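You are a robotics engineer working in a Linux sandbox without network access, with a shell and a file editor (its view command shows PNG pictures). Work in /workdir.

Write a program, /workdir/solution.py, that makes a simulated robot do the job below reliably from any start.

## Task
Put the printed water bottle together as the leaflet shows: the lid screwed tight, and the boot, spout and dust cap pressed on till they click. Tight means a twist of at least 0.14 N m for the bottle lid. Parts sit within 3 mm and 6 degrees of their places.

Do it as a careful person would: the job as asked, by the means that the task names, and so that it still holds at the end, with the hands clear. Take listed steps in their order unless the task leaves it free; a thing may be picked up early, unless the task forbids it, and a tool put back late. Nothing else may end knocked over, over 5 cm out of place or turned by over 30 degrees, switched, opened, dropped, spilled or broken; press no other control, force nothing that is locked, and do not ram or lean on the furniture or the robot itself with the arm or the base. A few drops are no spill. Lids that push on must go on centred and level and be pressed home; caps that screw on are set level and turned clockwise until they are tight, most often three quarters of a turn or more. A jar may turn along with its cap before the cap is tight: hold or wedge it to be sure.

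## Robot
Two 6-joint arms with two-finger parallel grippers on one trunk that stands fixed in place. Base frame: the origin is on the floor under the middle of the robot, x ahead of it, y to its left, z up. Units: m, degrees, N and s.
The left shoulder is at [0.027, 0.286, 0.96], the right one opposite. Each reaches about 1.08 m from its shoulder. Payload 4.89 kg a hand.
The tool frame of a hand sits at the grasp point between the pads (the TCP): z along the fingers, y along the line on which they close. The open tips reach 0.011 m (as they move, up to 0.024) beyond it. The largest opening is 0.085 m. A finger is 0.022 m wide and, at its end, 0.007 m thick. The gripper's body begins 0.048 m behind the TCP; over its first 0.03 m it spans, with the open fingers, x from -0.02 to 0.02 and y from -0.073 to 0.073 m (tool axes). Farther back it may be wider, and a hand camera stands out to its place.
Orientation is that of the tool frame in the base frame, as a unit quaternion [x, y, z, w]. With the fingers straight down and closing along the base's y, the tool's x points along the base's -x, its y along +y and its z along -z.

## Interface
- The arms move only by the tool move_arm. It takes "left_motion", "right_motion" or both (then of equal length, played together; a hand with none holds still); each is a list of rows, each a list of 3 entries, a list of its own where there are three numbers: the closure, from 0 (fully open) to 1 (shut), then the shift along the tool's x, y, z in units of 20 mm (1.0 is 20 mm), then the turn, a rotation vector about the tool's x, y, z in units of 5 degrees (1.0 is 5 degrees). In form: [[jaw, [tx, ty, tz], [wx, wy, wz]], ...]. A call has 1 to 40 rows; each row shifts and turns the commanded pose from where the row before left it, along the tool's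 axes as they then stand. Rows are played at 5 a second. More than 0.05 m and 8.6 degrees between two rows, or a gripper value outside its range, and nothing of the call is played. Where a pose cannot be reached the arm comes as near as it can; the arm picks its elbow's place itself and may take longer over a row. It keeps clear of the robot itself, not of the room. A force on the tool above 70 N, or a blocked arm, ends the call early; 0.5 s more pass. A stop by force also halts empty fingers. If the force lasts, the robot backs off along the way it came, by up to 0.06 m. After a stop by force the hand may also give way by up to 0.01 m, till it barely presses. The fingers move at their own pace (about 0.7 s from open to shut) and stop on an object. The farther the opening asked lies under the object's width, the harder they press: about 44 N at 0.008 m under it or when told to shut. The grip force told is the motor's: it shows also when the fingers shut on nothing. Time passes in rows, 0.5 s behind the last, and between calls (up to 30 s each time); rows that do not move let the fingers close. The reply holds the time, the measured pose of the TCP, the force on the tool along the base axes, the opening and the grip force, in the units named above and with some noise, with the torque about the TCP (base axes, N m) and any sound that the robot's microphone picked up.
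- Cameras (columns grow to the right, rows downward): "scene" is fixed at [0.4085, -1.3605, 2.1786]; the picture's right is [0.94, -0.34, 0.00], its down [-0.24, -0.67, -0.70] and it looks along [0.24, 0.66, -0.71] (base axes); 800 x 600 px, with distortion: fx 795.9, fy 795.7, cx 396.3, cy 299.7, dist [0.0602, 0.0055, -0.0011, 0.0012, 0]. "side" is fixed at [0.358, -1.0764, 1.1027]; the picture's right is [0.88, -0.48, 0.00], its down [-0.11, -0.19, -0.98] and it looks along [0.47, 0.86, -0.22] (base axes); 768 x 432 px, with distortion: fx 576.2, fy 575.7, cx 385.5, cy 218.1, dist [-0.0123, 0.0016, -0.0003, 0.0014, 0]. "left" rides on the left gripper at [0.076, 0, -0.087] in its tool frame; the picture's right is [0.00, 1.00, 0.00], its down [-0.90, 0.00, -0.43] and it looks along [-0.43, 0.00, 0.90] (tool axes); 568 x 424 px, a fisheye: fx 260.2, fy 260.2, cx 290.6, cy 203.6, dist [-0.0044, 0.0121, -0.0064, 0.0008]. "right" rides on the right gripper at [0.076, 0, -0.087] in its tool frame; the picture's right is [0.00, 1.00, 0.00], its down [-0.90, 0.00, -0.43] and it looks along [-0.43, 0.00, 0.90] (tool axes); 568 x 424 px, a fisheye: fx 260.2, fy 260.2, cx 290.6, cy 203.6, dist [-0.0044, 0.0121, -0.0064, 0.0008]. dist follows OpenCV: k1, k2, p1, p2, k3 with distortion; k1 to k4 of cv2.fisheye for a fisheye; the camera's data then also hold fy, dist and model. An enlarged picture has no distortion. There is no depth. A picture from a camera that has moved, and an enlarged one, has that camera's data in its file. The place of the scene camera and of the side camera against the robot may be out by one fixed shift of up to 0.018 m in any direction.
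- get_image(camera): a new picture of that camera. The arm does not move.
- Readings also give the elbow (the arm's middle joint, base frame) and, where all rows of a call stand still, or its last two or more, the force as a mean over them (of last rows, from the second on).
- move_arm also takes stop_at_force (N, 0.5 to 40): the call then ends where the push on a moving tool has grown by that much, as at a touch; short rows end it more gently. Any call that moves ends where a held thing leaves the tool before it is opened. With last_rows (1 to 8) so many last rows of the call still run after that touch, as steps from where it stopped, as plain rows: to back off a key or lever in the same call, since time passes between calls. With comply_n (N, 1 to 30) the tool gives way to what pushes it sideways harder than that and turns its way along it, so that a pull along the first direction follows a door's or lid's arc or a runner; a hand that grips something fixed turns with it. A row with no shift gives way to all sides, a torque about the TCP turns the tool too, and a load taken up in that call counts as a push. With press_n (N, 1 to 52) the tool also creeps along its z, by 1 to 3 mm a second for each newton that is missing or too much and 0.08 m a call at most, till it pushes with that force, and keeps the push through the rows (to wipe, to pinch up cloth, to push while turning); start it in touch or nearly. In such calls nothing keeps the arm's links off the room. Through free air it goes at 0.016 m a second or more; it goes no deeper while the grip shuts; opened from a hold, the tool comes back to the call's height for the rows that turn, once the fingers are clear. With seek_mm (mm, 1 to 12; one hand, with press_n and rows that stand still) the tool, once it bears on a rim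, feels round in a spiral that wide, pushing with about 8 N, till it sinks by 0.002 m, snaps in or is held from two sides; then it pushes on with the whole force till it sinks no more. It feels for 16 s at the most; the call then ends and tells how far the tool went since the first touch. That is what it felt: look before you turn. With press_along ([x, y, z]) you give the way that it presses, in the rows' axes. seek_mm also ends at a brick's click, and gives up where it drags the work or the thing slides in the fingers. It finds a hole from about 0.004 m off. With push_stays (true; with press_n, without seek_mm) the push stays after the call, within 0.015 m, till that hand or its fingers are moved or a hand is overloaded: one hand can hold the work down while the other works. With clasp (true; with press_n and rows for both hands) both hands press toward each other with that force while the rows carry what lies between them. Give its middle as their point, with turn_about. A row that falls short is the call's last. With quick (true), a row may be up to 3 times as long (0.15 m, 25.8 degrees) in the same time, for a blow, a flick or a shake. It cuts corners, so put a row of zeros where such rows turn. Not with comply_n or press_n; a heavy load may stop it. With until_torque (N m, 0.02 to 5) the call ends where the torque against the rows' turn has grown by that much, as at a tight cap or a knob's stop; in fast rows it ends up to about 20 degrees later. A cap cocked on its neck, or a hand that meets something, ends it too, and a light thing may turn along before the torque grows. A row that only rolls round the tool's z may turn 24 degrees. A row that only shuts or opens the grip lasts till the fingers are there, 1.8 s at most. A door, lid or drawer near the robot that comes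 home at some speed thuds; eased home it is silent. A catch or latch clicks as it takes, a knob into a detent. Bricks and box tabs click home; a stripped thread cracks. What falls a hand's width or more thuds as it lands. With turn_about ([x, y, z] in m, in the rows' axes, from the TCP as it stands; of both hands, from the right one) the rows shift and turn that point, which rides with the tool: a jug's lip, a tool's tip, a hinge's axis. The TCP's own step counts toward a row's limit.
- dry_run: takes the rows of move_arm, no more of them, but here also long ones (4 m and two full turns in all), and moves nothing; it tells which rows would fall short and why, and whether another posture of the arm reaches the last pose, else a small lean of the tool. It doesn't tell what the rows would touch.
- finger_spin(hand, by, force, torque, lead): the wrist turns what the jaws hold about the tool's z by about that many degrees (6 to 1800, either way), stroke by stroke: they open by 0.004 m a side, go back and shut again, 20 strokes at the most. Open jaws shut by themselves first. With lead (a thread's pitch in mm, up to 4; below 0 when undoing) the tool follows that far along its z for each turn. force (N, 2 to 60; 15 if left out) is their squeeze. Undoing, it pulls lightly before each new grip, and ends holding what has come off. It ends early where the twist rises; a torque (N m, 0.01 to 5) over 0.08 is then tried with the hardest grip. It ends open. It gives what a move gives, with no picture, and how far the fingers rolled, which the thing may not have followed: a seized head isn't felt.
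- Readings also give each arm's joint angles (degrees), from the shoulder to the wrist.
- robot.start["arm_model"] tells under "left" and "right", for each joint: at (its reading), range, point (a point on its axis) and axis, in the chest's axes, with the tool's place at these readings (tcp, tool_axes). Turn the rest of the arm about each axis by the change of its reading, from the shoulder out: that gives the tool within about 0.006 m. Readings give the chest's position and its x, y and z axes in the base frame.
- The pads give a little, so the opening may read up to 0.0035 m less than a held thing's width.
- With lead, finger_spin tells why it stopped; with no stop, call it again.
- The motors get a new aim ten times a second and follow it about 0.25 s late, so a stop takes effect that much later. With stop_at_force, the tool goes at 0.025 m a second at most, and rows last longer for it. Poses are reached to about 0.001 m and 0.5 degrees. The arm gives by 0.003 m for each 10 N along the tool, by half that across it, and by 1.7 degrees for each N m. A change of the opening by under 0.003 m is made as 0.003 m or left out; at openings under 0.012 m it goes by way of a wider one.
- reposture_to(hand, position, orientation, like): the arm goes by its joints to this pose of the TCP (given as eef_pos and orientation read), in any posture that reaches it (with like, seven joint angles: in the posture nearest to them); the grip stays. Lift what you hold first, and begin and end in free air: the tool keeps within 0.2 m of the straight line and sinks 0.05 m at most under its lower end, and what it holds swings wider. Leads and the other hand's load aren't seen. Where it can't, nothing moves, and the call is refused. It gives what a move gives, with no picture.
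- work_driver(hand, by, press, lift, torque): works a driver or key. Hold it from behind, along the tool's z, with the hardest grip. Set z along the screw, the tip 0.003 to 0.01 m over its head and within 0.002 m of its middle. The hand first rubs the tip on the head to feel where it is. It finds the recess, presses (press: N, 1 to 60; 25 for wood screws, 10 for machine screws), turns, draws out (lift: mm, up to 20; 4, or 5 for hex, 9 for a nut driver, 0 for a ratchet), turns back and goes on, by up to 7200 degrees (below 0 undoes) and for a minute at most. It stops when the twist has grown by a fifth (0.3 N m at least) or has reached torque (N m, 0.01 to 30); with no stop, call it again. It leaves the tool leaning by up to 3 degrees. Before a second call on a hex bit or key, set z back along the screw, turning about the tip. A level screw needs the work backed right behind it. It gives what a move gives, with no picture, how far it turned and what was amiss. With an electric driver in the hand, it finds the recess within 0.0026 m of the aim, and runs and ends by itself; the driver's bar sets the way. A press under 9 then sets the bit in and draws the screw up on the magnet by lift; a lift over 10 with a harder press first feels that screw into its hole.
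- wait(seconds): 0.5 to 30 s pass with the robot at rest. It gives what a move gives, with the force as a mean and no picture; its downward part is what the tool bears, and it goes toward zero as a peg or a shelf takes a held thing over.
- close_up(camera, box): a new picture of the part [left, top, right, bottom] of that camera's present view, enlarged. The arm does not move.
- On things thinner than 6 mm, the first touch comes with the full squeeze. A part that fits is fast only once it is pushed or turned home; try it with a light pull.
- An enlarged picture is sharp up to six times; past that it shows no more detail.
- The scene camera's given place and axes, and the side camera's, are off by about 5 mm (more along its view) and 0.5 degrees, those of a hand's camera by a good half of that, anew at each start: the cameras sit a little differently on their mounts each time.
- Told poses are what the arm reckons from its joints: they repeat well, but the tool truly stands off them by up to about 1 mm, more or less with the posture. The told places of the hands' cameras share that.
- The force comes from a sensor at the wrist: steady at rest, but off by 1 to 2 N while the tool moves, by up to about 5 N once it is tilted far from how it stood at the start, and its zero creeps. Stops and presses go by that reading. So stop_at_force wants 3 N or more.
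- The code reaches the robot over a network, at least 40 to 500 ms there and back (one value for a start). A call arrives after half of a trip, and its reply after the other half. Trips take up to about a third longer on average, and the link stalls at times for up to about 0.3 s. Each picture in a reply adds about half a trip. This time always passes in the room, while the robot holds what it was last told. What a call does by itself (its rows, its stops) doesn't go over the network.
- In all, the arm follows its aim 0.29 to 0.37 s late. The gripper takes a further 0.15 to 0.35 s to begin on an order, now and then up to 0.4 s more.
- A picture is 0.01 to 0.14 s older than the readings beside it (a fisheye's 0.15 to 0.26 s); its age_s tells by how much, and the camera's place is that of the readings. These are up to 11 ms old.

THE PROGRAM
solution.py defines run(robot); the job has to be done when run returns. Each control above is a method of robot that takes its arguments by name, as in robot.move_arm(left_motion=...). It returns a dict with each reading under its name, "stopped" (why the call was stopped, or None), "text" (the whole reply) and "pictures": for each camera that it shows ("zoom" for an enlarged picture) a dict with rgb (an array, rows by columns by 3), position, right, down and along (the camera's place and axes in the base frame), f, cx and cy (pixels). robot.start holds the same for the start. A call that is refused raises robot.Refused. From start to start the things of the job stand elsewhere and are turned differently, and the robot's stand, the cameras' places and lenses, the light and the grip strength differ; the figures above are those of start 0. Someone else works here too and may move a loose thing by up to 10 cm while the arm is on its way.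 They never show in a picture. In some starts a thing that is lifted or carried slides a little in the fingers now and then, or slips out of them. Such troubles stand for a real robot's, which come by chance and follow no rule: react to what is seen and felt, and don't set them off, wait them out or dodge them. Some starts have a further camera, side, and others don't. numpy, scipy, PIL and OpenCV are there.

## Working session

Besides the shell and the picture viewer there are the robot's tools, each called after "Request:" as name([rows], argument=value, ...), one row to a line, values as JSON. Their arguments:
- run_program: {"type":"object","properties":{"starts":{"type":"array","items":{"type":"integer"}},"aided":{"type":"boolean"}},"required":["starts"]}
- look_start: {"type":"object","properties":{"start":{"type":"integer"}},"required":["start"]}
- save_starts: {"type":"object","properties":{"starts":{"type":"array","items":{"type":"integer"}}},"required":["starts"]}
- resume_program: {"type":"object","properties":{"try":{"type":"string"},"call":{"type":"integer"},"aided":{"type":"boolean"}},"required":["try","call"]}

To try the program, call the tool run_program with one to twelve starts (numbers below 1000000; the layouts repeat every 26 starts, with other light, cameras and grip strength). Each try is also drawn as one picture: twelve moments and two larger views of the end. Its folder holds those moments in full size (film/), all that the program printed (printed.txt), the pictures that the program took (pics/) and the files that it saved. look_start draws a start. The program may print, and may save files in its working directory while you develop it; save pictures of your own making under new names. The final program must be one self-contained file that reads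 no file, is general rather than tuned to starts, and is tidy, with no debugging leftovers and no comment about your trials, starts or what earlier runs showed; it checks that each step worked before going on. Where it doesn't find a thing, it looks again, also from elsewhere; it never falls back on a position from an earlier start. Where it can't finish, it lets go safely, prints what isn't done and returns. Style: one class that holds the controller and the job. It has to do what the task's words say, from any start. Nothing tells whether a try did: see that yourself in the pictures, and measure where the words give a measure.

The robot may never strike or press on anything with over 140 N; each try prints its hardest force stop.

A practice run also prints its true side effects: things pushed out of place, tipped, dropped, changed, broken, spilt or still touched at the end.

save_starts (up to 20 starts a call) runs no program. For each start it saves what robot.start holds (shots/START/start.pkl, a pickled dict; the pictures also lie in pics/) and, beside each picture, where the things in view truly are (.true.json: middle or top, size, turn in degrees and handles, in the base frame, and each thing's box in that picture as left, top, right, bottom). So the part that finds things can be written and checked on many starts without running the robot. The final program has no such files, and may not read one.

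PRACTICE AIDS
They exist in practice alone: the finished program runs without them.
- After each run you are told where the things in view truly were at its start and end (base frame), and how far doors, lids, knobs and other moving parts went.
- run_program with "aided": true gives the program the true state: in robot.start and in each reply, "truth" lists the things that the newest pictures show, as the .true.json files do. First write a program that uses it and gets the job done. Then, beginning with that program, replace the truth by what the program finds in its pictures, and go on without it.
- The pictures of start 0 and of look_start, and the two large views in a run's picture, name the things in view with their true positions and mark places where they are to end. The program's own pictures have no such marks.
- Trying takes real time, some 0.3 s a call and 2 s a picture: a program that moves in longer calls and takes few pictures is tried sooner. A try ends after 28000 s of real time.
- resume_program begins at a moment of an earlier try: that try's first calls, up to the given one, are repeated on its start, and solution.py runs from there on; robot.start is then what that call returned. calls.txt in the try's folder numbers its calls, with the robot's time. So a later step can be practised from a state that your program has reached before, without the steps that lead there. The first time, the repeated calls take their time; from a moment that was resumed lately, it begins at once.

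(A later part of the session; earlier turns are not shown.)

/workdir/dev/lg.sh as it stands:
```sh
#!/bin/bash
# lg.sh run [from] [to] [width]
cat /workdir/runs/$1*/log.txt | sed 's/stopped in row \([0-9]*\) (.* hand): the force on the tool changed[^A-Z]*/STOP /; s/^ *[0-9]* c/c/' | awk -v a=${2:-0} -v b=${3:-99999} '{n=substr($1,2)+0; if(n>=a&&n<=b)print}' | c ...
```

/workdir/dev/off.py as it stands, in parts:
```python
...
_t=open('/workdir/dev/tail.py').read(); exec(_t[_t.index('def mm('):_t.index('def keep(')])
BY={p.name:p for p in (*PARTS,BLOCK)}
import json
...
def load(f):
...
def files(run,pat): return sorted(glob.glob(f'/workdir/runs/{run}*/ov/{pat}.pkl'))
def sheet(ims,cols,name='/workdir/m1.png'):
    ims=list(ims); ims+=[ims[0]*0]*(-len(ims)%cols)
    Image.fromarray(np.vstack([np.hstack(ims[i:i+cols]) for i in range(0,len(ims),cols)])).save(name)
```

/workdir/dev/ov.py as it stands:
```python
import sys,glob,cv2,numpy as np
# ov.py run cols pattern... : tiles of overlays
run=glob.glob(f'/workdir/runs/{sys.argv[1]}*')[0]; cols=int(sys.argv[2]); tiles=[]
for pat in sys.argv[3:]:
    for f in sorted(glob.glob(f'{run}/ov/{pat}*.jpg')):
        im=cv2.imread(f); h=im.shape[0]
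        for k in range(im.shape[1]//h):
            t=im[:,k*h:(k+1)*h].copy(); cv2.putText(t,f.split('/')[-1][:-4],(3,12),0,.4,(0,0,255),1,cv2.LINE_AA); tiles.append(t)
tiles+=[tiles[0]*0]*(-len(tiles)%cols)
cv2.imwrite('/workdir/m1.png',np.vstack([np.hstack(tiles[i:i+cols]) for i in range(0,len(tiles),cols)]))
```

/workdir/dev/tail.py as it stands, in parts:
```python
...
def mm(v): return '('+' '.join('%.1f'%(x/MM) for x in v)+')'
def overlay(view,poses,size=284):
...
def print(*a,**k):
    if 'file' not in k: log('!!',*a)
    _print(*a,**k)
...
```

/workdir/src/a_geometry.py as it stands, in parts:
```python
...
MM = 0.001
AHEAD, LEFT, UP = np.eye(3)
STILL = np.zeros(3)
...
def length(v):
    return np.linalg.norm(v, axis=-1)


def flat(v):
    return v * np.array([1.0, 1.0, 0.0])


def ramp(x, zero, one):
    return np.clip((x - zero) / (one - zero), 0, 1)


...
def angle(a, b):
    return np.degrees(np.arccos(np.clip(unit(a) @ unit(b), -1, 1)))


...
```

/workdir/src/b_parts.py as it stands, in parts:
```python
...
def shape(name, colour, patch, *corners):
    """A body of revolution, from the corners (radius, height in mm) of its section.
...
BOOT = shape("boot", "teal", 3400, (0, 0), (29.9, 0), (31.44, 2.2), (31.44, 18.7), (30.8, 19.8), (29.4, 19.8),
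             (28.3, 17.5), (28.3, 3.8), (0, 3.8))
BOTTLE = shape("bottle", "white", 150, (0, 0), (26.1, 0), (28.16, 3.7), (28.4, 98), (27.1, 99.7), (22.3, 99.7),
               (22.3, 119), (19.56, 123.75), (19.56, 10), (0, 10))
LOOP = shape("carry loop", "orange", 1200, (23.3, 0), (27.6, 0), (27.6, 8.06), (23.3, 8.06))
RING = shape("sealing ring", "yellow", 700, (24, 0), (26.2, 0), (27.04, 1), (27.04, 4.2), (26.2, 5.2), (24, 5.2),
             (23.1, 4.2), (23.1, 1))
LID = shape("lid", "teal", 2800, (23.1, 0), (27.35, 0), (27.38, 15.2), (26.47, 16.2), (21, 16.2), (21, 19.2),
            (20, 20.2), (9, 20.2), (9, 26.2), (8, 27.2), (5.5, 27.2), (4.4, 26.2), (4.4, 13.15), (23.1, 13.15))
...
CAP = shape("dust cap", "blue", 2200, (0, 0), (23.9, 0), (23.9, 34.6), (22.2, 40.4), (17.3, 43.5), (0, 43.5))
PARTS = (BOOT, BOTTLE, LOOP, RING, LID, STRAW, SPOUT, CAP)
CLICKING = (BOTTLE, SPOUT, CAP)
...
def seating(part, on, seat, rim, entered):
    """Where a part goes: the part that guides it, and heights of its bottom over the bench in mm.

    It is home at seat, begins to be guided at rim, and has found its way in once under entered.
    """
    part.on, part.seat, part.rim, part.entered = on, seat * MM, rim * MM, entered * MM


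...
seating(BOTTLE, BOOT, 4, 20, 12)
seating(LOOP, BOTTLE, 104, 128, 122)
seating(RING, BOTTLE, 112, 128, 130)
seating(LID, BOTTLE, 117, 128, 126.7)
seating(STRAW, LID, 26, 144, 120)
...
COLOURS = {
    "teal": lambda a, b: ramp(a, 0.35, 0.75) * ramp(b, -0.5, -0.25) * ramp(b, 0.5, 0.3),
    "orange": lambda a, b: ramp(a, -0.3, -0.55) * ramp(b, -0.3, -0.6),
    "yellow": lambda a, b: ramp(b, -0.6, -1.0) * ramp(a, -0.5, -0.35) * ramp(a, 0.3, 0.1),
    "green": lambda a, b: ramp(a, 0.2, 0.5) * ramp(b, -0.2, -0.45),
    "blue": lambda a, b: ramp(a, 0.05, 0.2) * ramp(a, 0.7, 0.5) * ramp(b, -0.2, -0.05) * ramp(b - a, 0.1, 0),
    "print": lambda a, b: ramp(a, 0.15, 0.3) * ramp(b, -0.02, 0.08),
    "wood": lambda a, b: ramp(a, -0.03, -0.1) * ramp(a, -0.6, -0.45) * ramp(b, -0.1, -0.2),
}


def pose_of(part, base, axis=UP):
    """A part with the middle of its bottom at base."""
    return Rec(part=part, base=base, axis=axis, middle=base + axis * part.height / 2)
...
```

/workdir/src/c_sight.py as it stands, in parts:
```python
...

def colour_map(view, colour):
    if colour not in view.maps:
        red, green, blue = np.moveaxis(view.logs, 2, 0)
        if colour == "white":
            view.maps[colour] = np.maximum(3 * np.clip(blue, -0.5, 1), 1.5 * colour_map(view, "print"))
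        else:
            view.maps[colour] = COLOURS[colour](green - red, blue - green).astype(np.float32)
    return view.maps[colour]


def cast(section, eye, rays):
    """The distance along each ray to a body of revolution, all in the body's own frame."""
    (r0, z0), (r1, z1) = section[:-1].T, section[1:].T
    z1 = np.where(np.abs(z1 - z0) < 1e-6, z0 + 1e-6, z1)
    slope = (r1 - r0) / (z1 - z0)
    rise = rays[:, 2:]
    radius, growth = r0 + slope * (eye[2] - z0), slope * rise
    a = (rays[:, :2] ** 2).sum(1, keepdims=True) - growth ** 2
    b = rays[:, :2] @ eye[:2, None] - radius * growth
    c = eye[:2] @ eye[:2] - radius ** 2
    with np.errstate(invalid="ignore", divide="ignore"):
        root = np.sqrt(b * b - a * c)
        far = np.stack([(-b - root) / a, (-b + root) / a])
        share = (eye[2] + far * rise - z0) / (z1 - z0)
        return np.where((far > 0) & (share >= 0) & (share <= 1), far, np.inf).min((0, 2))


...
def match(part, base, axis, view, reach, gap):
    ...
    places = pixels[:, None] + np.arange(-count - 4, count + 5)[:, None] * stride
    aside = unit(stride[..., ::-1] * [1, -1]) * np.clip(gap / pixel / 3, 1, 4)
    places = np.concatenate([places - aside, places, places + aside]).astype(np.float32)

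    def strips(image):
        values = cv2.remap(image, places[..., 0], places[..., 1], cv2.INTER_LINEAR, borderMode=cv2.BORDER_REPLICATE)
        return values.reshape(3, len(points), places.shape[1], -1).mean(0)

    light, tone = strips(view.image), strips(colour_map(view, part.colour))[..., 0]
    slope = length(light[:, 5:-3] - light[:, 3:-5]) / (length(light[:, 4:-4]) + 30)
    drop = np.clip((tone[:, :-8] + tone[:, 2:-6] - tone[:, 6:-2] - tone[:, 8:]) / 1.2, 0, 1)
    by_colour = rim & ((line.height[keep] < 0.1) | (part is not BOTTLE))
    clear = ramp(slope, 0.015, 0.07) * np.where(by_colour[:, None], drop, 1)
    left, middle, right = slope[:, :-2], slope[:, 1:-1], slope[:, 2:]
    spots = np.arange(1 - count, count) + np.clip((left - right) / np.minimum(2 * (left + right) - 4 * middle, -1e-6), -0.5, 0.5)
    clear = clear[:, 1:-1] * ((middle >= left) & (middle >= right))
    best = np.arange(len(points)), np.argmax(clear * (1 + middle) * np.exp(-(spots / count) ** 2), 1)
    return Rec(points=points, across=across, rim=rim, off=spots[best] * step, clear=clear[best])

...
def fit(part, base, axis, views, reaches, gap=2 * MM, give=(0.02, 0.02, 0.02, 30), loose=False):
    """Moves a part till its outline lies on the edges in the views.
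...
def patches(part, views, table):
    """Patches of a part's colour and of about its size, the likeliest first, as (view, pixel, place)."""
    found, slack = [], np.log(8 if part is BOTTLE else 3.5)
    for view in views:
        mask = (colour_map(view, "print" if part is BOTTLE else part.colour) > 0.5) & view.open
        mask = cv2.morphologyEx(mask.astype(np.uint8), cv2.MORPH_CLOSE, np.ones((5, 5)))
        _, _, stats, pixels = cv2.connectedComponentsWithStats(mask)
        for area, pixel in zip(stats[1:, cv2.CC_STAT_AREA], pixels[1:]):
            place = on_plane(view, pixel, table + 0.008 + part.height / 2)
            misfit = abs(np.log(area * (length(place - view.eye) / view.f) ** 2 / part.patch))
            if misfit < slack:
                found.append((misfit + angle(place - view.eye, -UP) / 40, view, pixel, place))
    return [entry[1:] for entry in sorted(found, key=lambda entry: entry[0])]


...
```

```bash
cd /workdir; dev/lg.sh 032_start26 0 262 150
```

```text
c2 == boot clicks 0
c17 survey boot 0.64; bottle 0.55/0.24; loop 0.73; ring 0.88/0.25; lid 0.70; straw 0.48; spout 0.96; cap 0.86;
c21 look boot right OK 2 (858.9 -106.1 748.5) share 0.98 err(-1.1 -0.1 -1.5) tilt 0.2/0 
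c23    .  (747.2 -1.5 763.1) F [0.0, 0.0, 1.2] w 0.0 STOP 
c24    .  (747.2 -1.5 763.1) F [0.3, -0.1, 0.9] w 0.0 STOP 
c25 == boot clicks 0
c29 look boot right OK 2 (859.0 -106.3 748.3) share 0.98 err(-1.0 -0.3 -1.7) tilt 0.2/0 
c29 grip tilt 0 rank 0 tool 0 q6 -1 gaps (7.8 72.6)
c33 stand-off share 0.96 err(-0.4 -2.6 -1.5) tilt 0.2/0 w 3.7
c34 put_down
c36    .  (732.9 23.2 772.1) F [0.0, 0.1, 1.2] w 3.1 STOP 
c38 == boot clicks 0
c42 look boot right OK 2 (748.1 -1.5 748.7) share 0.99 err(-0.9 -0.5 -1.3) tilt 0.1/0 vs seat (0.1 0.5 -0.2)
c42 == bottle clicks 0
c54 calib right (-1.5 0.9 -0.4) [-0.12  0.19  0.2 ] (748.1 -1.4 739.0) share 0.99 err(-0.9 -0.4 -1.1) tilt 0.0/0
c54 == bottle clicks 0
c67 calib left (-0.4 -0.7 -0.5) [-0.03  0.25  0.05] (748.0 -2.0 739.0) share 0.81 err(-1.0 -1.0 -1.1) tilt 0.0/0
c82 survey bottle 0.59; loop 0.73; ring 0.88/0.25; lid 0.74; straw 0.63; spout 0.95; cap 0.89;
c82 == bottle clicks 0
c87 look bottle left OK 2 (879.1 208.8 807.9) share 0.83 err(0.1 -1.2 -2.1) tilt 0.1/0 
c87 grip tilt 0 rank 0 tool 0 q6 5 gaps (105.4 78.0)
c91 stand-off share 0.82 err(0.1 -0.3 -2.1) tilt 0.1/0 w 44.9
c97 held share 0.95 off grip (0.3 -0.9 -0.6) 0.5 deg w 44.5 err(0.0 -0.9 -0.8) tilt 0.3/0
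c98 aim share 0.96 moved (0.1 0.1 0.0) err(-0.8 -0.8 -0.9) tilt 0.0/0
c103    .  (748.3 -0.8 867.6) F [0.3, 0.3, 0.4] w 44.5 STOP 
c104    .  (748.3 -0.9 867.6) F [0.1, 0.6, 1.4] w 44.5 STOP 
c104 lower True (0.4 -0.1 5.2)
c105    . 14 (748.5 -0.9 867.4) F [0.4, 0.5, 12.1] w 44.5  
c106    . 26 (748.6 -1.5 867.2) F [-1.9, 1.0, 25.9] w 44.5  
c107    . 37 (749.1 -0.7 866.4) F [-6.8, 4.2, 35.4] w 44.5  snap
c108    . 2 (748.8 -0.7 866.4) F [0.3, 0.3, 2.8] w 44.5  
c110 == bottle clicks 1
c114 look bottle left OK 2 (748.1 -1.6 804.1) share 0.68 err(-0.9 -0.6 -1.9) tilt 0.4/0 vs seat (-0.4 0.5 -0.7)
c114 == carry loop clicks 1
c118 look carry loop left OK 2 (889.5 120.4 758.2) share 0.88 err(0.1 -2.0 -1.8) tilt 1.2/0 
c118 grip tilt 0 rank 0 tool 0 q6 -49 gaps (12.1 64.3)
c122 stand-off share 0.89 err(0.2 -1.0 -1.9) tilt 0.2/0 w 56.4
c128 held share 0.79 off grip (-0.2 -0.7 -0.3) 0.7 deg w 56.4 err(0.1 -1.4 -1.3) tilt 0.5/0
c129 aim share 0.59 moved (0.3 0.1 0.0) err(-0.6 -0.6 -1.5) tilt 0.1/0
c131    .  (748.2 -1.5 863.9) F [-0.4, 0.0, 1.5] w 56.4 STOP 
c132    .  (748.2 -0.7 863.9) F [-0.2, 0.6, 1.9] w 56.4 STOP 
c132 lower True (0.1 0.3 103.8)
c134 == carry loop clicks 1
c138 look carry loop left OK 2 (748.0 -1.3 846.8) share 0.85 err(0.2 -1.0 -1.2) tilt 6.2/0 vs seat (-0.7 0.5 -0.2)
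c138 !! there is no room for the fingers at the carry loop; trying again
c142 look bottle left OK 2 (748.5 -1.8 804.1) share 0.56 err(-0.5 -0.8 -1.9) tilt 0.4/0 vs seat (-0.3 -0.0 -0.8)
c142 == carry loop clicks 1
c146 look carry loop left OK 2 (748.0 -1.3 846.7) share 0.84 err(0.2 -1.0 -1.3) tilt 5.0/0 vs seat (-0.8 0.7 -0.3)
c146 !! there is no room for the fingers at the carry loop; trying again
c150 look bottle left OK 2 (748.5 -1.8 803.6) share 0.54 err(-0.5 -0.8 -2.4) tilt 0.5/0 vs seat (-0.6 0.0 -1.3)
c150 == carry loop clicks 1
c154 look carry loop left OK 2 (748.0 -1.6 846.5) share 0.83 err(0.3 -1.3 -1.5) tilt 5.1/0 vs seat (-0.7 0.4 -0.6)
c154 !! there is no room for the fingers at the carry loop; trying again
c158 look bottle left OK 2 (748.4 -1.8 804.2) share 0.57 err(-0.6 -0.8 -1.8) tilt 0.5/0 vs seat (-0.5 0.2 -0.6)
c158 == carry loop clicks 1
c163 look carry loop right OK 2 (748.2 -0.7 846.9) share 0.64 err(0.4 -0.4 -1.1) tilt 0.8/0 vs seat (-0.1 1.1 -0.2)
c163 == sealing ring clicks 1
c168 look sealing ring left OK 2 (868.8 296.2 756.9) share 0.99 err(-0.2 -0.8 -1.1) tilt 0.8/0 
c168 grip tilt 0 rank 0 tool 0 q6 1 gaps (8.6 18.9)
c172 stand-off share 0.97 err(0.9 0.2 -2.2) tilt 0.1/1 w 6.1
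c178 held share 0.94 off grip (-0.3 -0.9 -0.3) 1.1 deg w 6.1 err(-0.4 -0.7 -1.4) tilt 1.3/1
c179 aim share 0.48 moved (-0.3 0.3 0.0) err(-0.9 -0.5 -1.4) tilt 0.0/0
c181    .  (728.7 -12.3 892.7) F [-0.4, 0.6, 1.9] w 6.1 STOP 
c182    .  (728.7 -12.3 892.8) F [-0.1, 0.7, 1.6] w 6.1 STOP 
c182 lower True (0.4 -0.0 128.1)
c184 == sealing ring clicks 1
c188 look sealing ring left OK 2 (748.5 -2.2 853.3) share 0.70 err(-0.5 -1.2 -1.7) tilt 0.4/0 vs seat (0.5 -0.7 -0.3)
c188 == lid clicks 1
c193 look lid right OK 2 (826.4 -263.4 756.6) share 0.79 err(-0.6 -0.4 -1.4) tilt 9.7/10 
c193 grip tilt 0 rank 0 tool 10 q6 57 gaps (10.5 44.7)
c197 stand-off share 0.65 err(-0.3 -0.3 -1.4) tilt 9.7/10 w 55.1
c203 held share 0.60 off grip (-0.1 0.3 0.9) 1.0 deg w 55.1 err(-0.2 -0.4 -2.0) tilt 1.1/1
c204 aim share 0.32 moved (-1.5 -1.5 0.0) err(-2.5 -2.0 -0.3) tilt 0.0/0
c209    .  (747.3 -2.4 891.1) F [0.2, -0.7, -0.6] w 55.1 STOP 
c210    .  (746.8 -2.7 889.6) F [0.4, -0.4, -0.4] w 54.4 STOP 
c211    .  (746.9 -2.6 889.6) F [0.8, -0.7, -0.1] w 54.4 STOP 
c211 lower True (0.3 0.3 125.5)
c213 == lid clicks 1
c217 look lid right OK 2 (758.6 12.2 877.2) share 0.70 err(-0.4 -0.8 -1.8) tilt 0.3/0 
c217 grip tilt 0 rank 2 tool 0 q6 7 gaps (137.4 9.7)
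c221 stand-off share 0.71 err(-0.5 0.0 -1.7) tilt 0.1/0 w 54.7
c227 held share 0.52 off grip (0.4 0.1 -0.4) 0.2 deg w 54.7 err(-0.4 -0.8 -1.7) tilt 0.1/0
c227 aim share 0.08 moved (0.0 0.0 0.0) err(-19.7 -35.2 -21.1) tilt 0.0/0
c227 !! the bottle isn't where it was; trying again
c227 put_down
c228 held share 0.51 off grip (0.3 0.1 -0.3) 0.2 deg w 54.7 err(-0.4 -0.8 -1.8) tilt 0.2/0
c229    .  (839.6 -149.7 871.7) F [-2.1, 0.8, 3.7] w 54.1 stopped in row 12 (right hand): the force on the tool passed its limit at 9 
c229 !! the arm didn't get to its place; trying again
c229 put_down
c230 held share 0.22 off grip (-0.9 -0.1 -3.2) 17.7 deg w 54.1 err(7.5 1.9 -20.8) tilt 17.2/1
c231    .  (842.0 -150.2 873.3) F [-1.1, 1.6, 6.9] w 54.1 stopped in row 4 (right hand): the force on the tool passed its limit at 10 
c231 !! the arm didn't get to its place; trying again
c231 put_down
c232 held share 0.35 off grip (-2.6 1.2 -7.6) 22.7 deg w 54.1 err(8.5 2.8 -16.0) tilt 13.9/7
c233    .  (842.1 -155.4 873.3) F [-3.4, -0.3, 5.2] w 54.1 stopped in row 13 (right hand): the force on the tool passed its limit at 7 
c233 !! the arm didn't get to its place; trying again
c233 put_down
c234 held share 0.52 off grip (-5.5 1.5 -16.1) 4.0 deg w 54.1 err(3.2 -3.6 -7.7) tilt 5.4/6
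c235    .  (854.1 -159.9 879.5) F [-2.3, -1.0, 5.3] w 54.1 stopped in row 6 (right hand): the force on the tool passed its limit at 88 
c235 !! the arm didn't get to its place; trying again
c235 put_down
c236 held share 0.89 off grip (0.7 -0.6 -22.6) 5.5 deg w 54.1 err(0.4 -0.3 -2.1) tilt 7.7/8
c237    .  (859.8 -160.2 883.7) F [-2.1, -0.9, 4.6] w 54.1 stopped in row 6 (right hand): the force on the tool passed its limit at 76 
c237 !! the arm didn't get to its place; trying again
c237 put_down
c238 held share 0.92 off grip (0.7 0.4 -22.8) 5.8 deg w 54.1 err(0.3 -0.8 -1.8) tilt 15.0/15
c239    .  (861.1 -158.2 886.0) F [-2.5, -1.2, 6.3] w 54.1 stopped in row 6 (right hand): the force on the tool passed its limit at 84 
c239 !! the arm didn't get to its place; trying again
c239 put_down
c240 held share 0.73 off grip (0.7 0.1 -22.8) 5.6 deg w 54.1 err(-0.2 -0.6 -1.9) tilt 22.2/22
c241    .  (857.5 -153.4 884.7) F [-2.7, 0.2, 5.9] w 54.1 stopped in row 5 (right hand): the force on the tool passed its limit at 82 
c241 !! the arm didn't get to its place; trying again
c241 put_down
c242 held share 0.37 off grip (0.2 0.5 -22.9) 5.3 deg w 54.1 err(-0.0 -1.0 -1.5) tilt 28.7/29
c243    .  (850.0 -148.8 878.4) F [-3.7, 0.3, 6.5] w 54.1 stopped in row 5 (right hand): the force on the tool passed its limit at 85 
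c243 !! the arm didn't get to its place; trying again
c243 put_down
c244 held share 0.47 off grip (0.8 0.5 -23.0) 5.5 deg w 54.1 err(0.2 -0.8 -1.0) tilt 35.5/36
c245    .  (845.3 -146.9 874.7) F [-1.5, -0.2, 4.2] w 54.1 stopped in row 4 (right hand): the force on the tool passed its limit at 83 
c245 !! the arm didn't get to its place; trying again
c245 put_down
c246 held share 0.45 off grip (0.4 0.1 -23.0) 5.5 deg w 54.1 err(0.1 -0.3 -1.1) tilt 37.6/38
c247    .  (843.7 -151.7 872.8) F [-3.2, 0.0, 5.5] w 54.1 stopped in row 4 (right hand): the force on the tool passed its limit at 97 
c247 !! the arm didn't get to its place; trying again
c247 put_down
c248 held share 0.59 off grip (0.6 -0.2 -22.8) 5.7 deg w 54.1 err(-0.1 -0.1 -1.5) tilt 42.6/43
c249    .  (841.7 -153.3 871.2) F [-2.1, -0.8, 3.7] w 54.1 stopped in row 4 (right hand): the force on the tool passed its limit at 11 
c249 !! the arm didn't get to its place; trying again
c249 put_down
c250 held share 0.67 off grip (1.7 -0.3 -23.2) 2.0 deg w 54.1 err(0.2 -0.5 -1.7) tilt 40.7/41
c251    .  (841.4 -154.6 870.4) F [-0.8, 2.6, 9.4] w 54.1 stopped in row 4 (right hand): the force on the tool passed its limit at 96 
c251 !! the arm didn't get to its place; trying again
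c251 put_down
c252 held share 0.62 off grip (1.2 0.0 -22.4) 1.8 deg w 54.1 err(0.2 -0.2 -1.5) tilt 43.2/43
c253    .  (842.4 -154.0 870.1) F [-1.1, 0.0, 4.4] w 54.1 stopped in row 4 (right hand): the force on the tool passed its limit at 86 
c253 !! the arm didn't get to its place; trying again
c253 put_down
c254 held share 0.55 off grip (0.3 0.4 -23.0) 1.5 deg w 54.1 err(-0.0 -0.8 -1.1) tilt 44.2/44
c255    .  (841.9 -154.8 869.9) F [-3.6, 0.4, 6.4] w 54.1 stopped in row 4 (right hand): the force on the tool passed its limit at 10 
c255 !! the arm didn't get to its place; trying again
c255 put_down
c256 held share 0.55 off grip (1.1 -0.5 -23.6) 1.8 deg w 54.1 err(-0.1 0.1 -1.1) tilt 44.1/44
c257    .  (839.4 -145.4 881.8) F [1.4, 0.9, 5.0] w 54.1 stopped in row 7 (right hand): the force on the tool passed its limit at 83 
c257 !! the arm didn't get to its place; trying again
c257 put_down
c258 held share 0.41 off grip (1.3 0.2 -22.9) 1.9 deg w 54.1 err(0.2 -0.6 -1.6) tilt 43.0/43
c259    .  (835.0 -142.8 882.1) F [-0.1, 1.5, 0.9] w 50.0 stopped in row 7 (right hand): the force on the tool passed its limit at 72 
c259 !! the arm didn't get to its place; trying again
c259 put_down
c260 held share 0.04 off grip (0.9 0.1 -22.6) 2.4 deg w 50.0 err(4.3 0.9 -2.6) tilt 38.3/27
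c261    .  (843.6 -145.5 858.2) F [-0.4, 2.6, 6.8] w 59.5 stopped in row 13 (right hand): the force on the tool passed its limit at 7 
c261 !! the arm didn't get to its place; trying again
c261 put_down
c262 held share 0.23 off grip (-7.6 0.8 -27.3) 19.8 deg w 59.5 err(21.9 6.5 -8.7) tilt 26.4/34
```

View /workdir/runs/032_start26/film.png

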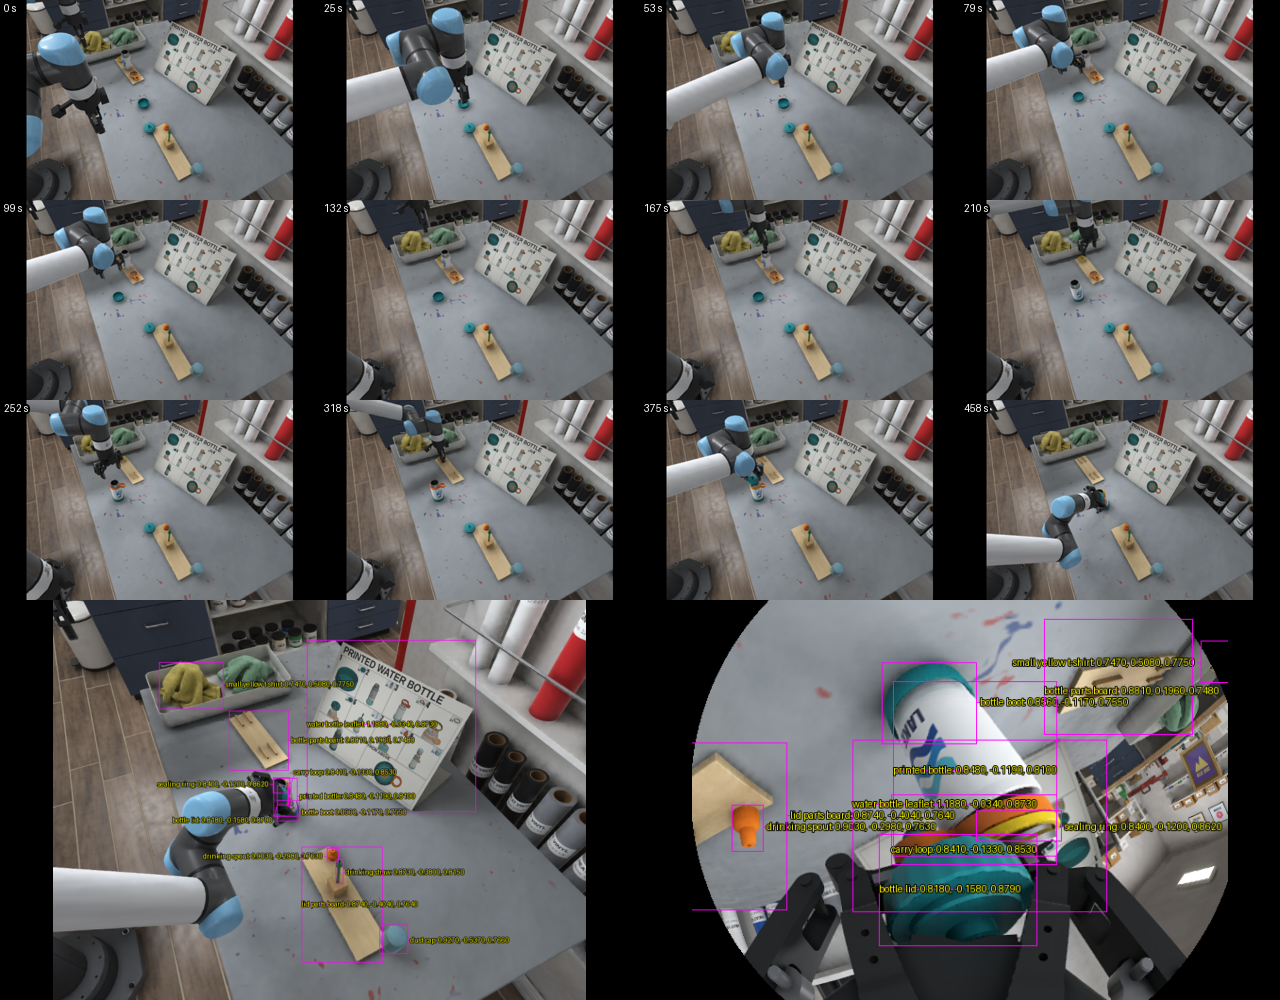

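```bash
cd /workdir && dev/lg.sh 032_start3 175 530 420 | grep -v "F \[.*STOP" ; python3 dev/ov.py 032_start26 5 129_aim 138 179_aim 204_aim 217
```

```text
c178 held share 0.96 off grip (-1.9 0.7 0.8) 2.8 deg w 6.1 err(1.0 0.0 -0.3) tilt 2.6/2
c179 aim share 0.43 moved (-0.0 -0.2 0.0) err(0.6 0.3 -0.3) tilt 0.0/0
c182 lower True (0.1 0.1 126.5)
c184 == sealing ring clicks 1
c188 look sealing ring left OK 2 (747.1 -1.7 854.3) share 0.72 err(1.1 0.3 -0.7) tilt 0.5/0 vs seat (0.5 0.0 -0.6)
c188 == lid clicks 1
c193 look lid right OK 2 (898.1 -193.0 761.0) share 0.68 err(1.1 1.0 -0.0) tilt 0.1/0 
c193 grip tilt 0 rank 0 tool 0 q6 -24 gaps (7.4 20.0)
c197 stand-off share 0.65 err(0.1 1.5 -1.0) tilt 0.1/0 w 55.7
c203 held share 0.67 off grip (0.7 -0.3 0.1) 0.2 deg w 55.7 err(0.5 1.1 -0.2) tilt 0.3/1
c204 aim share 0.32 moved (-1.5 -0.2 0.0) err(-1.0 0.1 0.9) tilt 0.0/0
c210 lower True (0.4 1.2 124.8)
c212 == lid clicks 1
c216 look lid right OK 2 (745.6 -0.0 879.2) share 0.68 err(0.6 1.0 0.2) tilt 0.1/0 vs seat (0.5 1.9 8.3)
c220 hold left (-10.1 6.4 86.4) w 55.7 [1.2 3.  0. ]
c220 grip tilt 0 rank 2 tool 0 q6 7 gaps (138.1 10.4)
c224 stand-off share 0.66 err(0.9 1.1 0.2) tilt 0.1/0 w 54.4
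c225    spin 900 (746.2 -3.5 888.9) w 67.8 the twist at the wrist rose to the torque asked for None | clock: 470.8 / left_eef_pos: [0.7347, 0.0041, 0.8265] / left_orientation: [0.224, 0.787, -0.157, 0.553] / left_contact_force: [1.3, 1.1, -0.8] / left_mean force: [1.0, 0.9, -0.85] / left_ft_torque: [-0.16, 0.02, -0.19] / left_width: 0.0544 / left_grip_force: 40.6 / left_joint angles: [17.9, 59.2, 0.0, 98.5, 227.3, 77
c230 == lid clicks 1
c234 look lid left OK 2 (748.0 -4.3 869.8) share 0.80 err(1.0 -0.3 -1.2) tilt 0.8/0 vs seat (2.8 -2.5 -1.1)
c234 == straw clicks 1
c239 look straw right OK 2 (863.7 -272.8 814.9) share 0.69 err(0.7 0.2 -0.1) tilt 0.8/0 
c239 grip tilt 0 rank 0 tool 1 q6 1 gaps (121.0 78.5)
c243 stand-off share 0.71 err(1.2 0.2 -1.1) tilt 0.7/0 w 7.0
c249 held share 0.59 off grip (-10.2 -0.0 -0.3) 4.6 deg w 7.0 err(3.3 5.0 0.5) tilt 4.9/0
c250 aim share 0.84 moved (-0.9 1.3 0.0) err(0.1 1.0 0.4) tilt 0.0/0
c291 lower False (-0.3 -0.7 159.7)
c296 held share 0.70 off grip (-3.3 -0.9 0.9) 0.9 deg w 7.0 err(3.5 0.4 -0.8) tilt 3.1/6
c297 aim share 0.79 moved (0.1 -0.3 0.0) err(0.2 0.8 0.3) tilt 0.0/0
c340 lower False (-0.9 -1.0 161.1)
c345 held share 0.61 off grip (-12.3 -0.6 0.6) 4.6 deg w 7.0 err(4.5 8.4 -0.5) tilt 3.7/3
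c346 aim share 0.89 moved (0.1 0.3 0.0) err(0.2 1.0 -0.2) tilt 0.0/0
c388 lower False (-0.6 0.9 159.6)
c388 !! the straw doesn't go in; trying again
c388 put_down
c389 held share 0.66 off grip (-9.8 -1.1 1.0) 3.7 deg w 7.0 err(4.4 6.7 -1.8) tilt 0.5/6
c397 look lid right OK 2 (747.0 -3.3 870.9) share 0.69 err(-0.0 0.7 -0.1) tilt 0.2/0 vs seat (-0.3 -0.4 0.0)
c397 == straw clicks 1
c401 look straw right OK 2 (773.7 -155.7 745.4) share 0.87 err(0.7 0.3 -0.6) tilt 88.1/88 
c401 grip tilt -75 rank 0 tool 13 q6 -4 gaps (1.5 26.1)
c405 stand-off share 0.89 err(0.4 0.5 0.3) tilt 88.2/88 w 7.0
c411 held share 0.62 off grip (0.0 0.0 3.5) 1.9 deg w 7.0 err(-0.0 1.9 -0.3) tilt 2.0/0
c412 aim share 0.55 moved (0.2 1.0 0.0) err(0.1 1.7 -0.8) tilt 0.0/0
c424 lower True (1.1 2.1 84.6)
c426 == straw clicks 1
c430 look straw right OK 2 (746.2 -3.2 833.3) share 0.69 err(-0.8 0.8 -0.7) tilt 0.7/0 vs seat (-1.7 -0.6 -0.5)
c430 == spout clicks 1
c434 look spout right OK 2 (880.6 -319.6 764.7) share 0.96 err(0.6 0.4 1.7) tilt 0.2/0 
c434 grip tilt 0 rank 0 tool 0 q6 73 gaps (4.9 12.4)
c438 stand-off share 0.92 err(0.3 0.9 0.7) tilt 0.1/0 w 27.2
c444 held share 0.89 off grip (-0.2 -0.2 1.0) 0.5 deg w 27.2 err(0.4 0.6 -0.7) tilt 0.3/0
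c445 aim share 0.90 moved (-0.2 -0.6 0.0) err(-0.0 1.1 -0.3) tilt 0.0/0
c448 lower True (0.1 -0.2 137.9)
c449    . 14 (747.6 -2.9 905.5) F [-2.8, -2.0, 15.0] w 27.2  
c450    . 26 (747.8 -3.2 902.4) F [-3.6, -2.6, 23.1] w 26.9  snap
c451    . 2 (747.3 -3.3 902.5) F [1.4, 1.0, 2.5] w 26.2  
c453 == spout clicks 2
c457 look spout right OK 2 (747.7 -3.3 892.8) share 0.96 err(0.7 0.7 -0.2) tilt 0.0/0 vs seat (0.8 -0.5 -0.0)
c457 == dust cap clicks 2
c465 look dust cap right NONE 4 (905.1 -394.6 770.6) share 0.49 err(1.1 0.4 1.6) tilt 0.1/0 
c474 look dust cap right NONE 4 (905.3 -394.6 762.7) share 0.47 err(1.3 0.4 -6.3) tilt 179.5/0 
c489 survey cap 0.60;
c498 look dust cap right OK 4 (905.1 -394.4 770.6) share 0.51 err(1.1 0.6 1.6) tilt 0.3/0 
c498 grip tilt 0 rank 0 tool 0 q6 53 gaps (12.0 55.6)
c502 stand-off share 0.46 err(-0.2 0.7 0.5) tilt 0.0/0 w 46.1
c508 held share 0.73 off grip (-1.3 -0.4 1.0) 3.8 deg w 46.1 err(0.5 0.7 -0.4) tilt 3.8/0
c509 aim share 0.85 moved (0.4 0.2 0.0) err(0.4 1.3 0.3) tilt 0.0/0
c512 lower True (0.5 0.3 136.9)
c513    . 14 (748.8 -1.9 903.5) F [-1.0, -0.5, 12.3] w 47.7  
c514    . 26 (748.8 -1.1 898.5) F [-4.1, 0.0, 23.5] w 47.4  snap
c515    . 2 (748.7 -1.4 898.4) F [1.2, 0.7, 3.1] w 47.4  
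c517 == dust cap clicks 3
c521 look dust cap right OK 2 (747.4 -2.7 895.6) share 0.83 err(0.4 0.3 0.6) tilt 0.2/0 vs seat (0.1 0.0 0.5)
c521 !! The bottle is put together.
c522 end clock 934.2
```

View /workdir/m1.png

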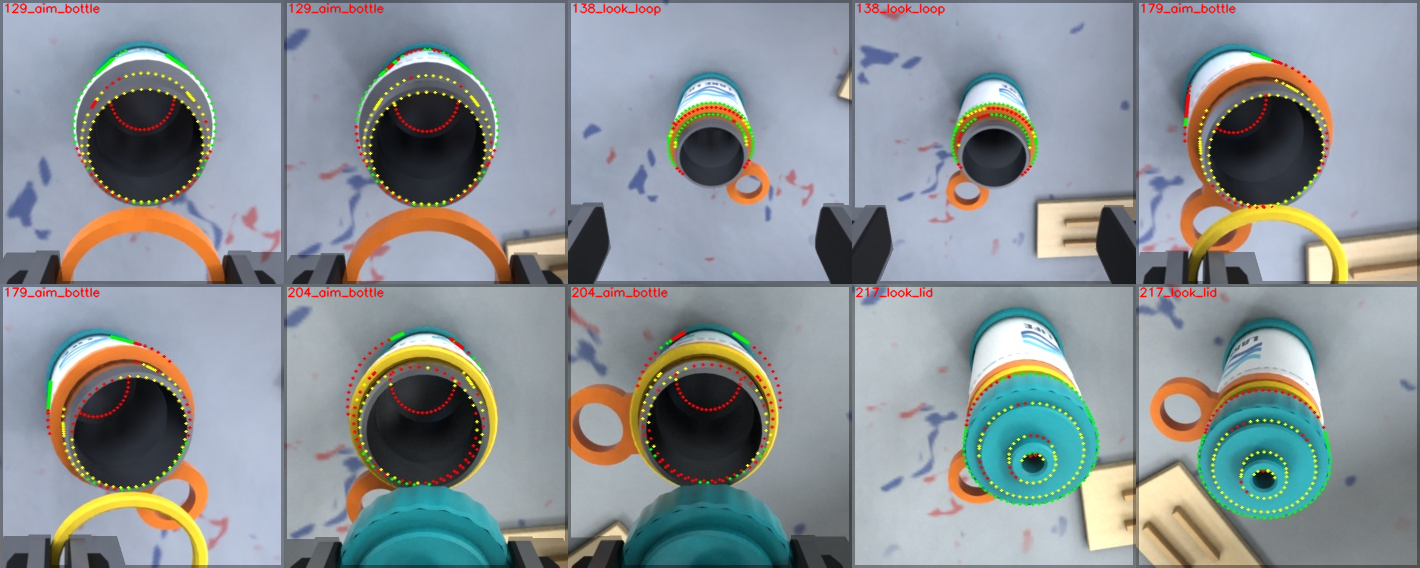

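```bash
cd /workdir/dev && cat > t2.py <<'E'
from off import *
ims=[]
for f in files('032_start3','249_held*')+files('032_start3','345_held*')+files('032_start3','411_held*')+files('032_start3','498_look*')+files('032_start3','508_held*')+files('032_start3','521_look*'):
    p,V=load(f); ims.append(overlay(V[-1],[p],440))
sheet(ims,3)
E
python3 t2.py
```

```text
(no output)
```

View /workdir/m1.png

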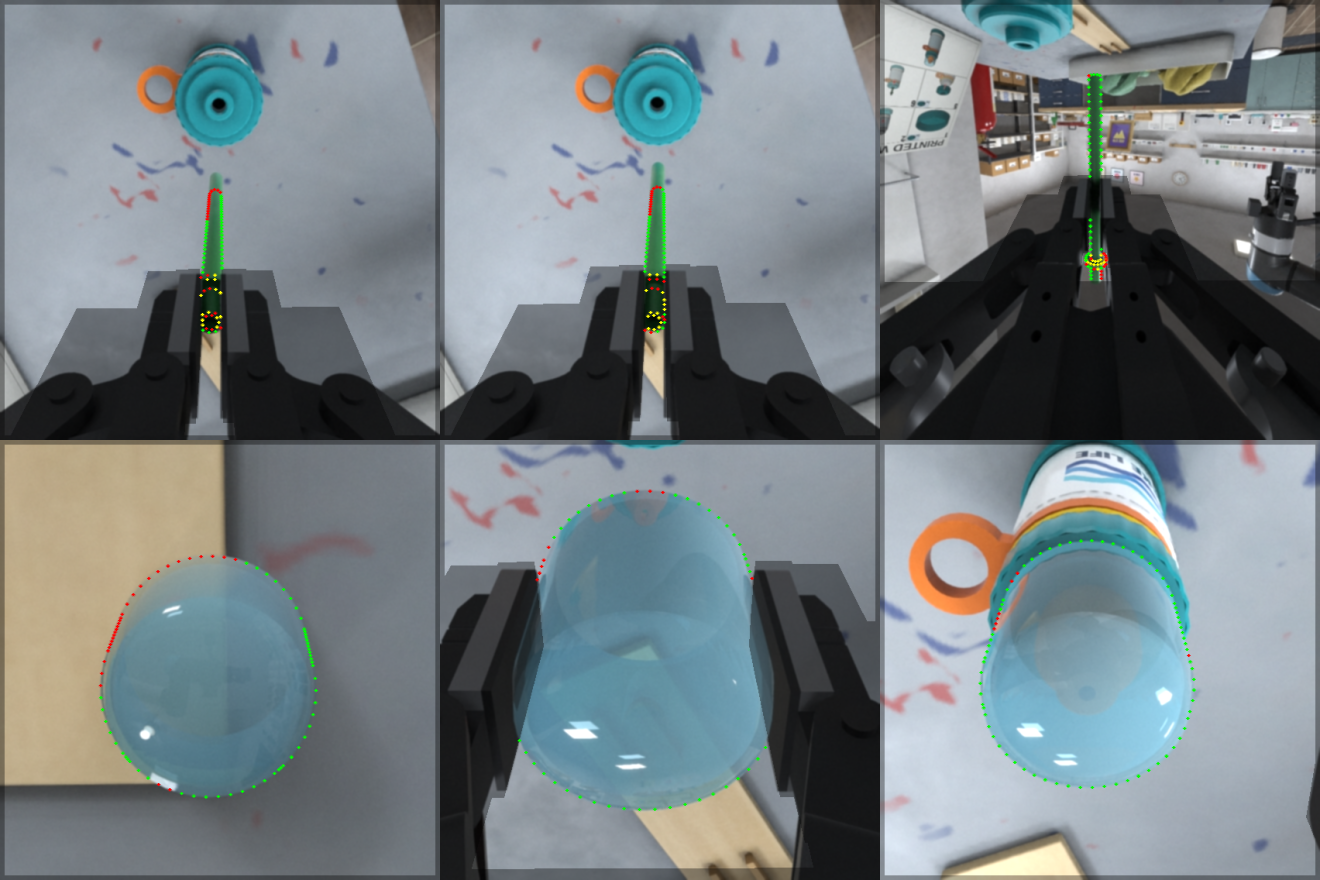

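```bash
cd /workdir && python3 - <<'E'
p='src/b_parts.py'; s=open(p).read()
s=s.replace('BOTTLE = shape("bottle", "white", 150,','BOTTLE = shape("bottle", "print", 150,')
s=s.replace('''PARTS = (BOOT''','''MOUTH = shape("bottle's mouth", "dark", 0, (0, 123.6), (19.56, 123.6), (19.56, 123.75), (0, 123.75))
PARTS = (BOOT''')
s=s.replace('''seating(LOOP, BOTTLE, 104, 128, 122)
seating(RING, BOTTLE, 112, 128, 130)
seating(LID, BOTTLE, 117, 128, 126.7)''','''seating(MOUTH, BOOT, 4, 20, 12)
seating(LOOP, MOUTH, 104, 128, 122)
seating(RING, MOUTH, 112, 128, 130)
seating(LID, MOUTH, 117, 128, 126.7)''')
s=s.replace('''ramp(b, -0.1, -0.2),
}
''','''ramp(b, -0.1, -0.2),
    "dark": lambda a, b: 0 * a,
}
# Weights of the logs of red, green and blue that set off grey and see-through parts from what lies behind them.
TINTS = {"print": (0, 0, 3), "dark": (0, -1.2, 0), "green": (-2, 4, -2), "blue": (-4, 0, 4)}
''')
open(p,'w').write(s)
p='src/c_sight.py'; s=open(p).read()
a=s.index('def colour_map('); b=s.index('def cast(')
s=s[:a]+'''def colour_maps(view, colour):
    """How much each pixel has a colour, and the tint that goes with it."""
    if colour not in view.maps:
        red, green, blue = np.moveaxis(view.logs, 2, 0)
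        tint = np.clip(view.logs @ TINTS.get(colour, STILL), -1.5, 3)
        view.maps[colour] = np.dstack([COLOURS[colour](green - red, blue - green), tint]).astype(np.float32)
    return view.maps[colour]


def colour_map(view, colour):
    return colour_maps(view, colour)[..., 0]


'''+s[b:]
s=s.replace("strips(colour_map(view, part.colour))[..., 0]","strips(colour_maps(view, part.colour))")
s=s.replace("tone[:, 6:-2] - tone[:, 8:]) / 1.2, 0, 1)","tone[:, 6:-2] - tone[:, 8:]).max(2) / 1.2, 0, 1)")
s=s.replace('''colour_map(view, "print" if part is BOTTLE else part.colour)''','colour_map(view, part.colour)')
open(p,'w').write(s)
E
cd dev; sed -i 's/BY={p.name:p for p in (\*PARTS,BLOCK)}/BY={p.name:p for p in (*PARTS,BLOCK,MOUTH)}/' off.py; cat > t2.py <<'E'
from off import *
for f in files('032','*aim_bottle')[:8]:
    p,V=load(f)
    if p.true is None: continue
    o=[]
    for d in ((0,0,0),(3,2,0),(-3,-3,0),(0,6,0)):
        q=fit(MOUTH,flat(p.base)+UP*.7435+np.array(d)*MM,UP,V,(8,6,4,2.5,1.5,1,1),1.5*MM,give=(.01,.01,.5*MM,.05)); o.append(mm(flat(q.middle-p.true)[:2])+'%.2f'%q.share)
    print(f[14:26],f[-18:-15],*o)
for f in files('032_start3','*look_cap'):
    p,V=load(f); o=[]
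    for ax in (UP,-UP):
        q=fit(CAP,p.true-ax*CAP.height/2,ax,V,(8,5,3,2,1.5,1.2),1.5*MM); o.append('%s %.0f share %.2f score %.0f'%(mm(q.middle-p.true),angle(q.axis,UP),q.share,q.score/MM))
    print(f[-16:],len(V),*o,sep=' | ')
for f in files('032','*held*'):
    p,V=load(f); v=V[-1]; part=p.part
    if 'start26' in f and int(f.split('/')[-1][:3])>210: continue
    g=min(part.grips,key=lambda g:angle(g.axis,p.axis)+length(g.base-p.base)/MM*.3); o=[]
    for reaches,give in (((3,2,1.5,1),.3),((3,2,1.5,1),6),((10,7,5,3,2,1.5,1),6)):
        q=fit(part,g.base,g.axis,[v],reaches,1.5*MM,(3*MM,MM,2*MM,give)); o.append('%s %.1f° %.2f %3.0f'%(mm(q.base-g.base),angle(q.axis,g.axis),q.share,q.score/MM))
    print(f[18:25],f.split('/')[-1][:-4].replace('held_',''),*o,sep=' | ')
E
python3 t2.py
```

```text
032_start26/ 129 (-0.4 -0.7)0.98 (-0.4 -0.7)0.98 (-0.4 -0.7)0.98 (-0.4 -0.7)0.98
032_start26/ 179 (-0.4 -0.6)0.95 (-0.4 -0.6)0.95 (-0.4 -0.6)0.95 (-0.4 -0.6)0.95
032_start26/ 204 (0.0 -0.0)0.93 (0.0 -0.0)0.93 (-4.4 -2.5)0.30 (0.0 -0.0)0.93
032_start26/ 227 (-24.2 -31.5)0.04 (-14.2 -25.8)0.15 (-24.5 -38.0)0.06 (-14.2 -25.8)0.14
032_start3/o 153 (0.8 0.4)0.98 (0.8 0.4)0.98 (0.8 0.4)0.98 (0.8 0.4)0.98
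032_start3/o 179 (1.1 0.4)0.98 (1.1 0.4)0.98 (1.1 0.4)0.98 (1.1 0.4)0.98
032_start3/o 204 (0.5 1.3)0.91 (0.5 1.3)0.91 (0.5 1.3)0.91 (0.5 1.3)0.91
465_look_cap.pkl | 4 | (1.1 0.4 1.6) 0 share 0.77 score 301 | (1.1 0.4 -6.7) 180 share 0.75 score 250
474_look_cap.pkl | 4 | (1.1 0.4 1.7) 0 share 0.76 score 292 | (1.2 0.4 -6.5) 180 share 0.76 score 262
498_look_cap.pkl | 4 | (1.0 0.6 1.5) 0 share 0.76 score 294 | (1.0 0.5 -6.7) 180 share 0.76 score 261
521_look_cap.pkl | 2 | (0.4 0.3 0.6) 0 share 0.84 score 185 | (0.3 0.3 -5.1) 180 share 0.68 score 94
start26 | 097_bottle | (0.3 -0.9 -0.9) 0.4° 0.94 119 | (0.3 -0.9 -0.7) 0.5° 0.95 142 | (0.3 -0.9 -0.7) 0.5° 0.95 142
start26 | 128_loop | (-0.2 -0.7 -0.4) 0.4° 0.79 146 | (-0.2 -0.7 -0.3) 0.7° 0.78 143 | (-0.2 -0.7 -0.3) 0.7° 0.78 144
start26 | 178_ring | (-0.1 -1.0 -0.6) 0.2° 0.94 104 | (-0.2 -0.9 -0.3) 1.1° 0.94 103 | (-0.2 -0.9 -0.3) 1.1° 0.94 103
start26 | 203_lid | (0.3 0.2 0.5) 0.2° 0.59  62 | (-0.1 0.3 0.9) 1.0° 0.60  65 | (-0.1 0.3 0.9) 1.0° 0.60  65
start3/ | 093_bottle | (0.7 -0.0 0.9) 0.2° 0.67  59 | (1.3 -0.3 -0.4) 2.7° 0.77  80 | (1.3 -0.3 -0.4) 2.7° 0.77  80
start3/ | 111_bottle | (0.2 1.3 -0.3) 0.5° 0.94 127 | (0.2 1.3 -0.0) 0.7° 0.95 137 | (0.2 1.3 -0.0) 0.7° 0.95 137
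start3/ | 152_loop | (0.2 -0.4 -0.4) 0.1° 0.78 141 | (0.2 -0.4 -0.4) 0.2° 0.78 141 | (0.2 -0.4 -0.4) 0.2° 0.78 141
start3/ | 178_ring | (-1.4 0.6 -0.4) 0.2° 0.94 109 | (-1.9 0.7 -0.3) 2.8° 0.96 114 | (-1.9 0.7 -0.3) 2.7° 0.96 114
start3/ | 203_lid | (0.8 -0.3 -0.0) 0.1° 0.62  78 | (0.9 -0.4 -0.1) 0.3° 0.62  78 | (0.9 -0.3 -0.1) 0.2° 0.63  78
start3/ | 249_straw | (0.1 0.4 0.9) 0.3° 0.92  62 | (-0.2 0.4 1.7) 0.5° 0.90  60 | (-0.2 0.4 1.7) 0.5° 0.91  61
start3/ | 296_straw | (-0.7 -0.9 0.5) 0.1° 0.83  50 | (1.7 -0.8 1.7) 1.6° 0.79  47 | (1.7 -0.8 1.7) 1.6° 0.82  49
start3/ | 345_straw | (-1.5 -0.5 1.4) 0.1° 0.80  49 | (2.7 -0.3 1.6) 1.9° 0.83  59 | (2.7 -0.3 1.7) 1.9° 0.85  60
start3/ | 389_straw | (-1.1 -0.9 1.0) 0.3° 0.60  28 | (-3.3 -1.1 0.2) 1.4° 0.66  32 | (-3.3 -1.1 0.2) 1.4° 0.66  32
start3/ | 411_straw | (0.2 0.1 -0.9) 0.2° 0.76  54 | (-0.3 -0.1 4.0) 3.1° 0.74  52 | (-0.3 -0.1 3.9) 3.1° 0.74  52
start3/ | 444_spout | (-0.2 -0.2 -1.1) 0.1° 0.89  57 | (-0.3 -0.2 -0.9) 0.5° 0.89  59 | (-0.3 -0.2 -0.9) 0.5° 0.89  59
start3/ | 508_cap | (-1.1 0.1 1.6) 0.1° 0.74  48 | (-1.4 -0.3 0.6) 5.4° 0.76  50 | (-1.4 -0.3 0.6) 5.3° 0.76  50
```

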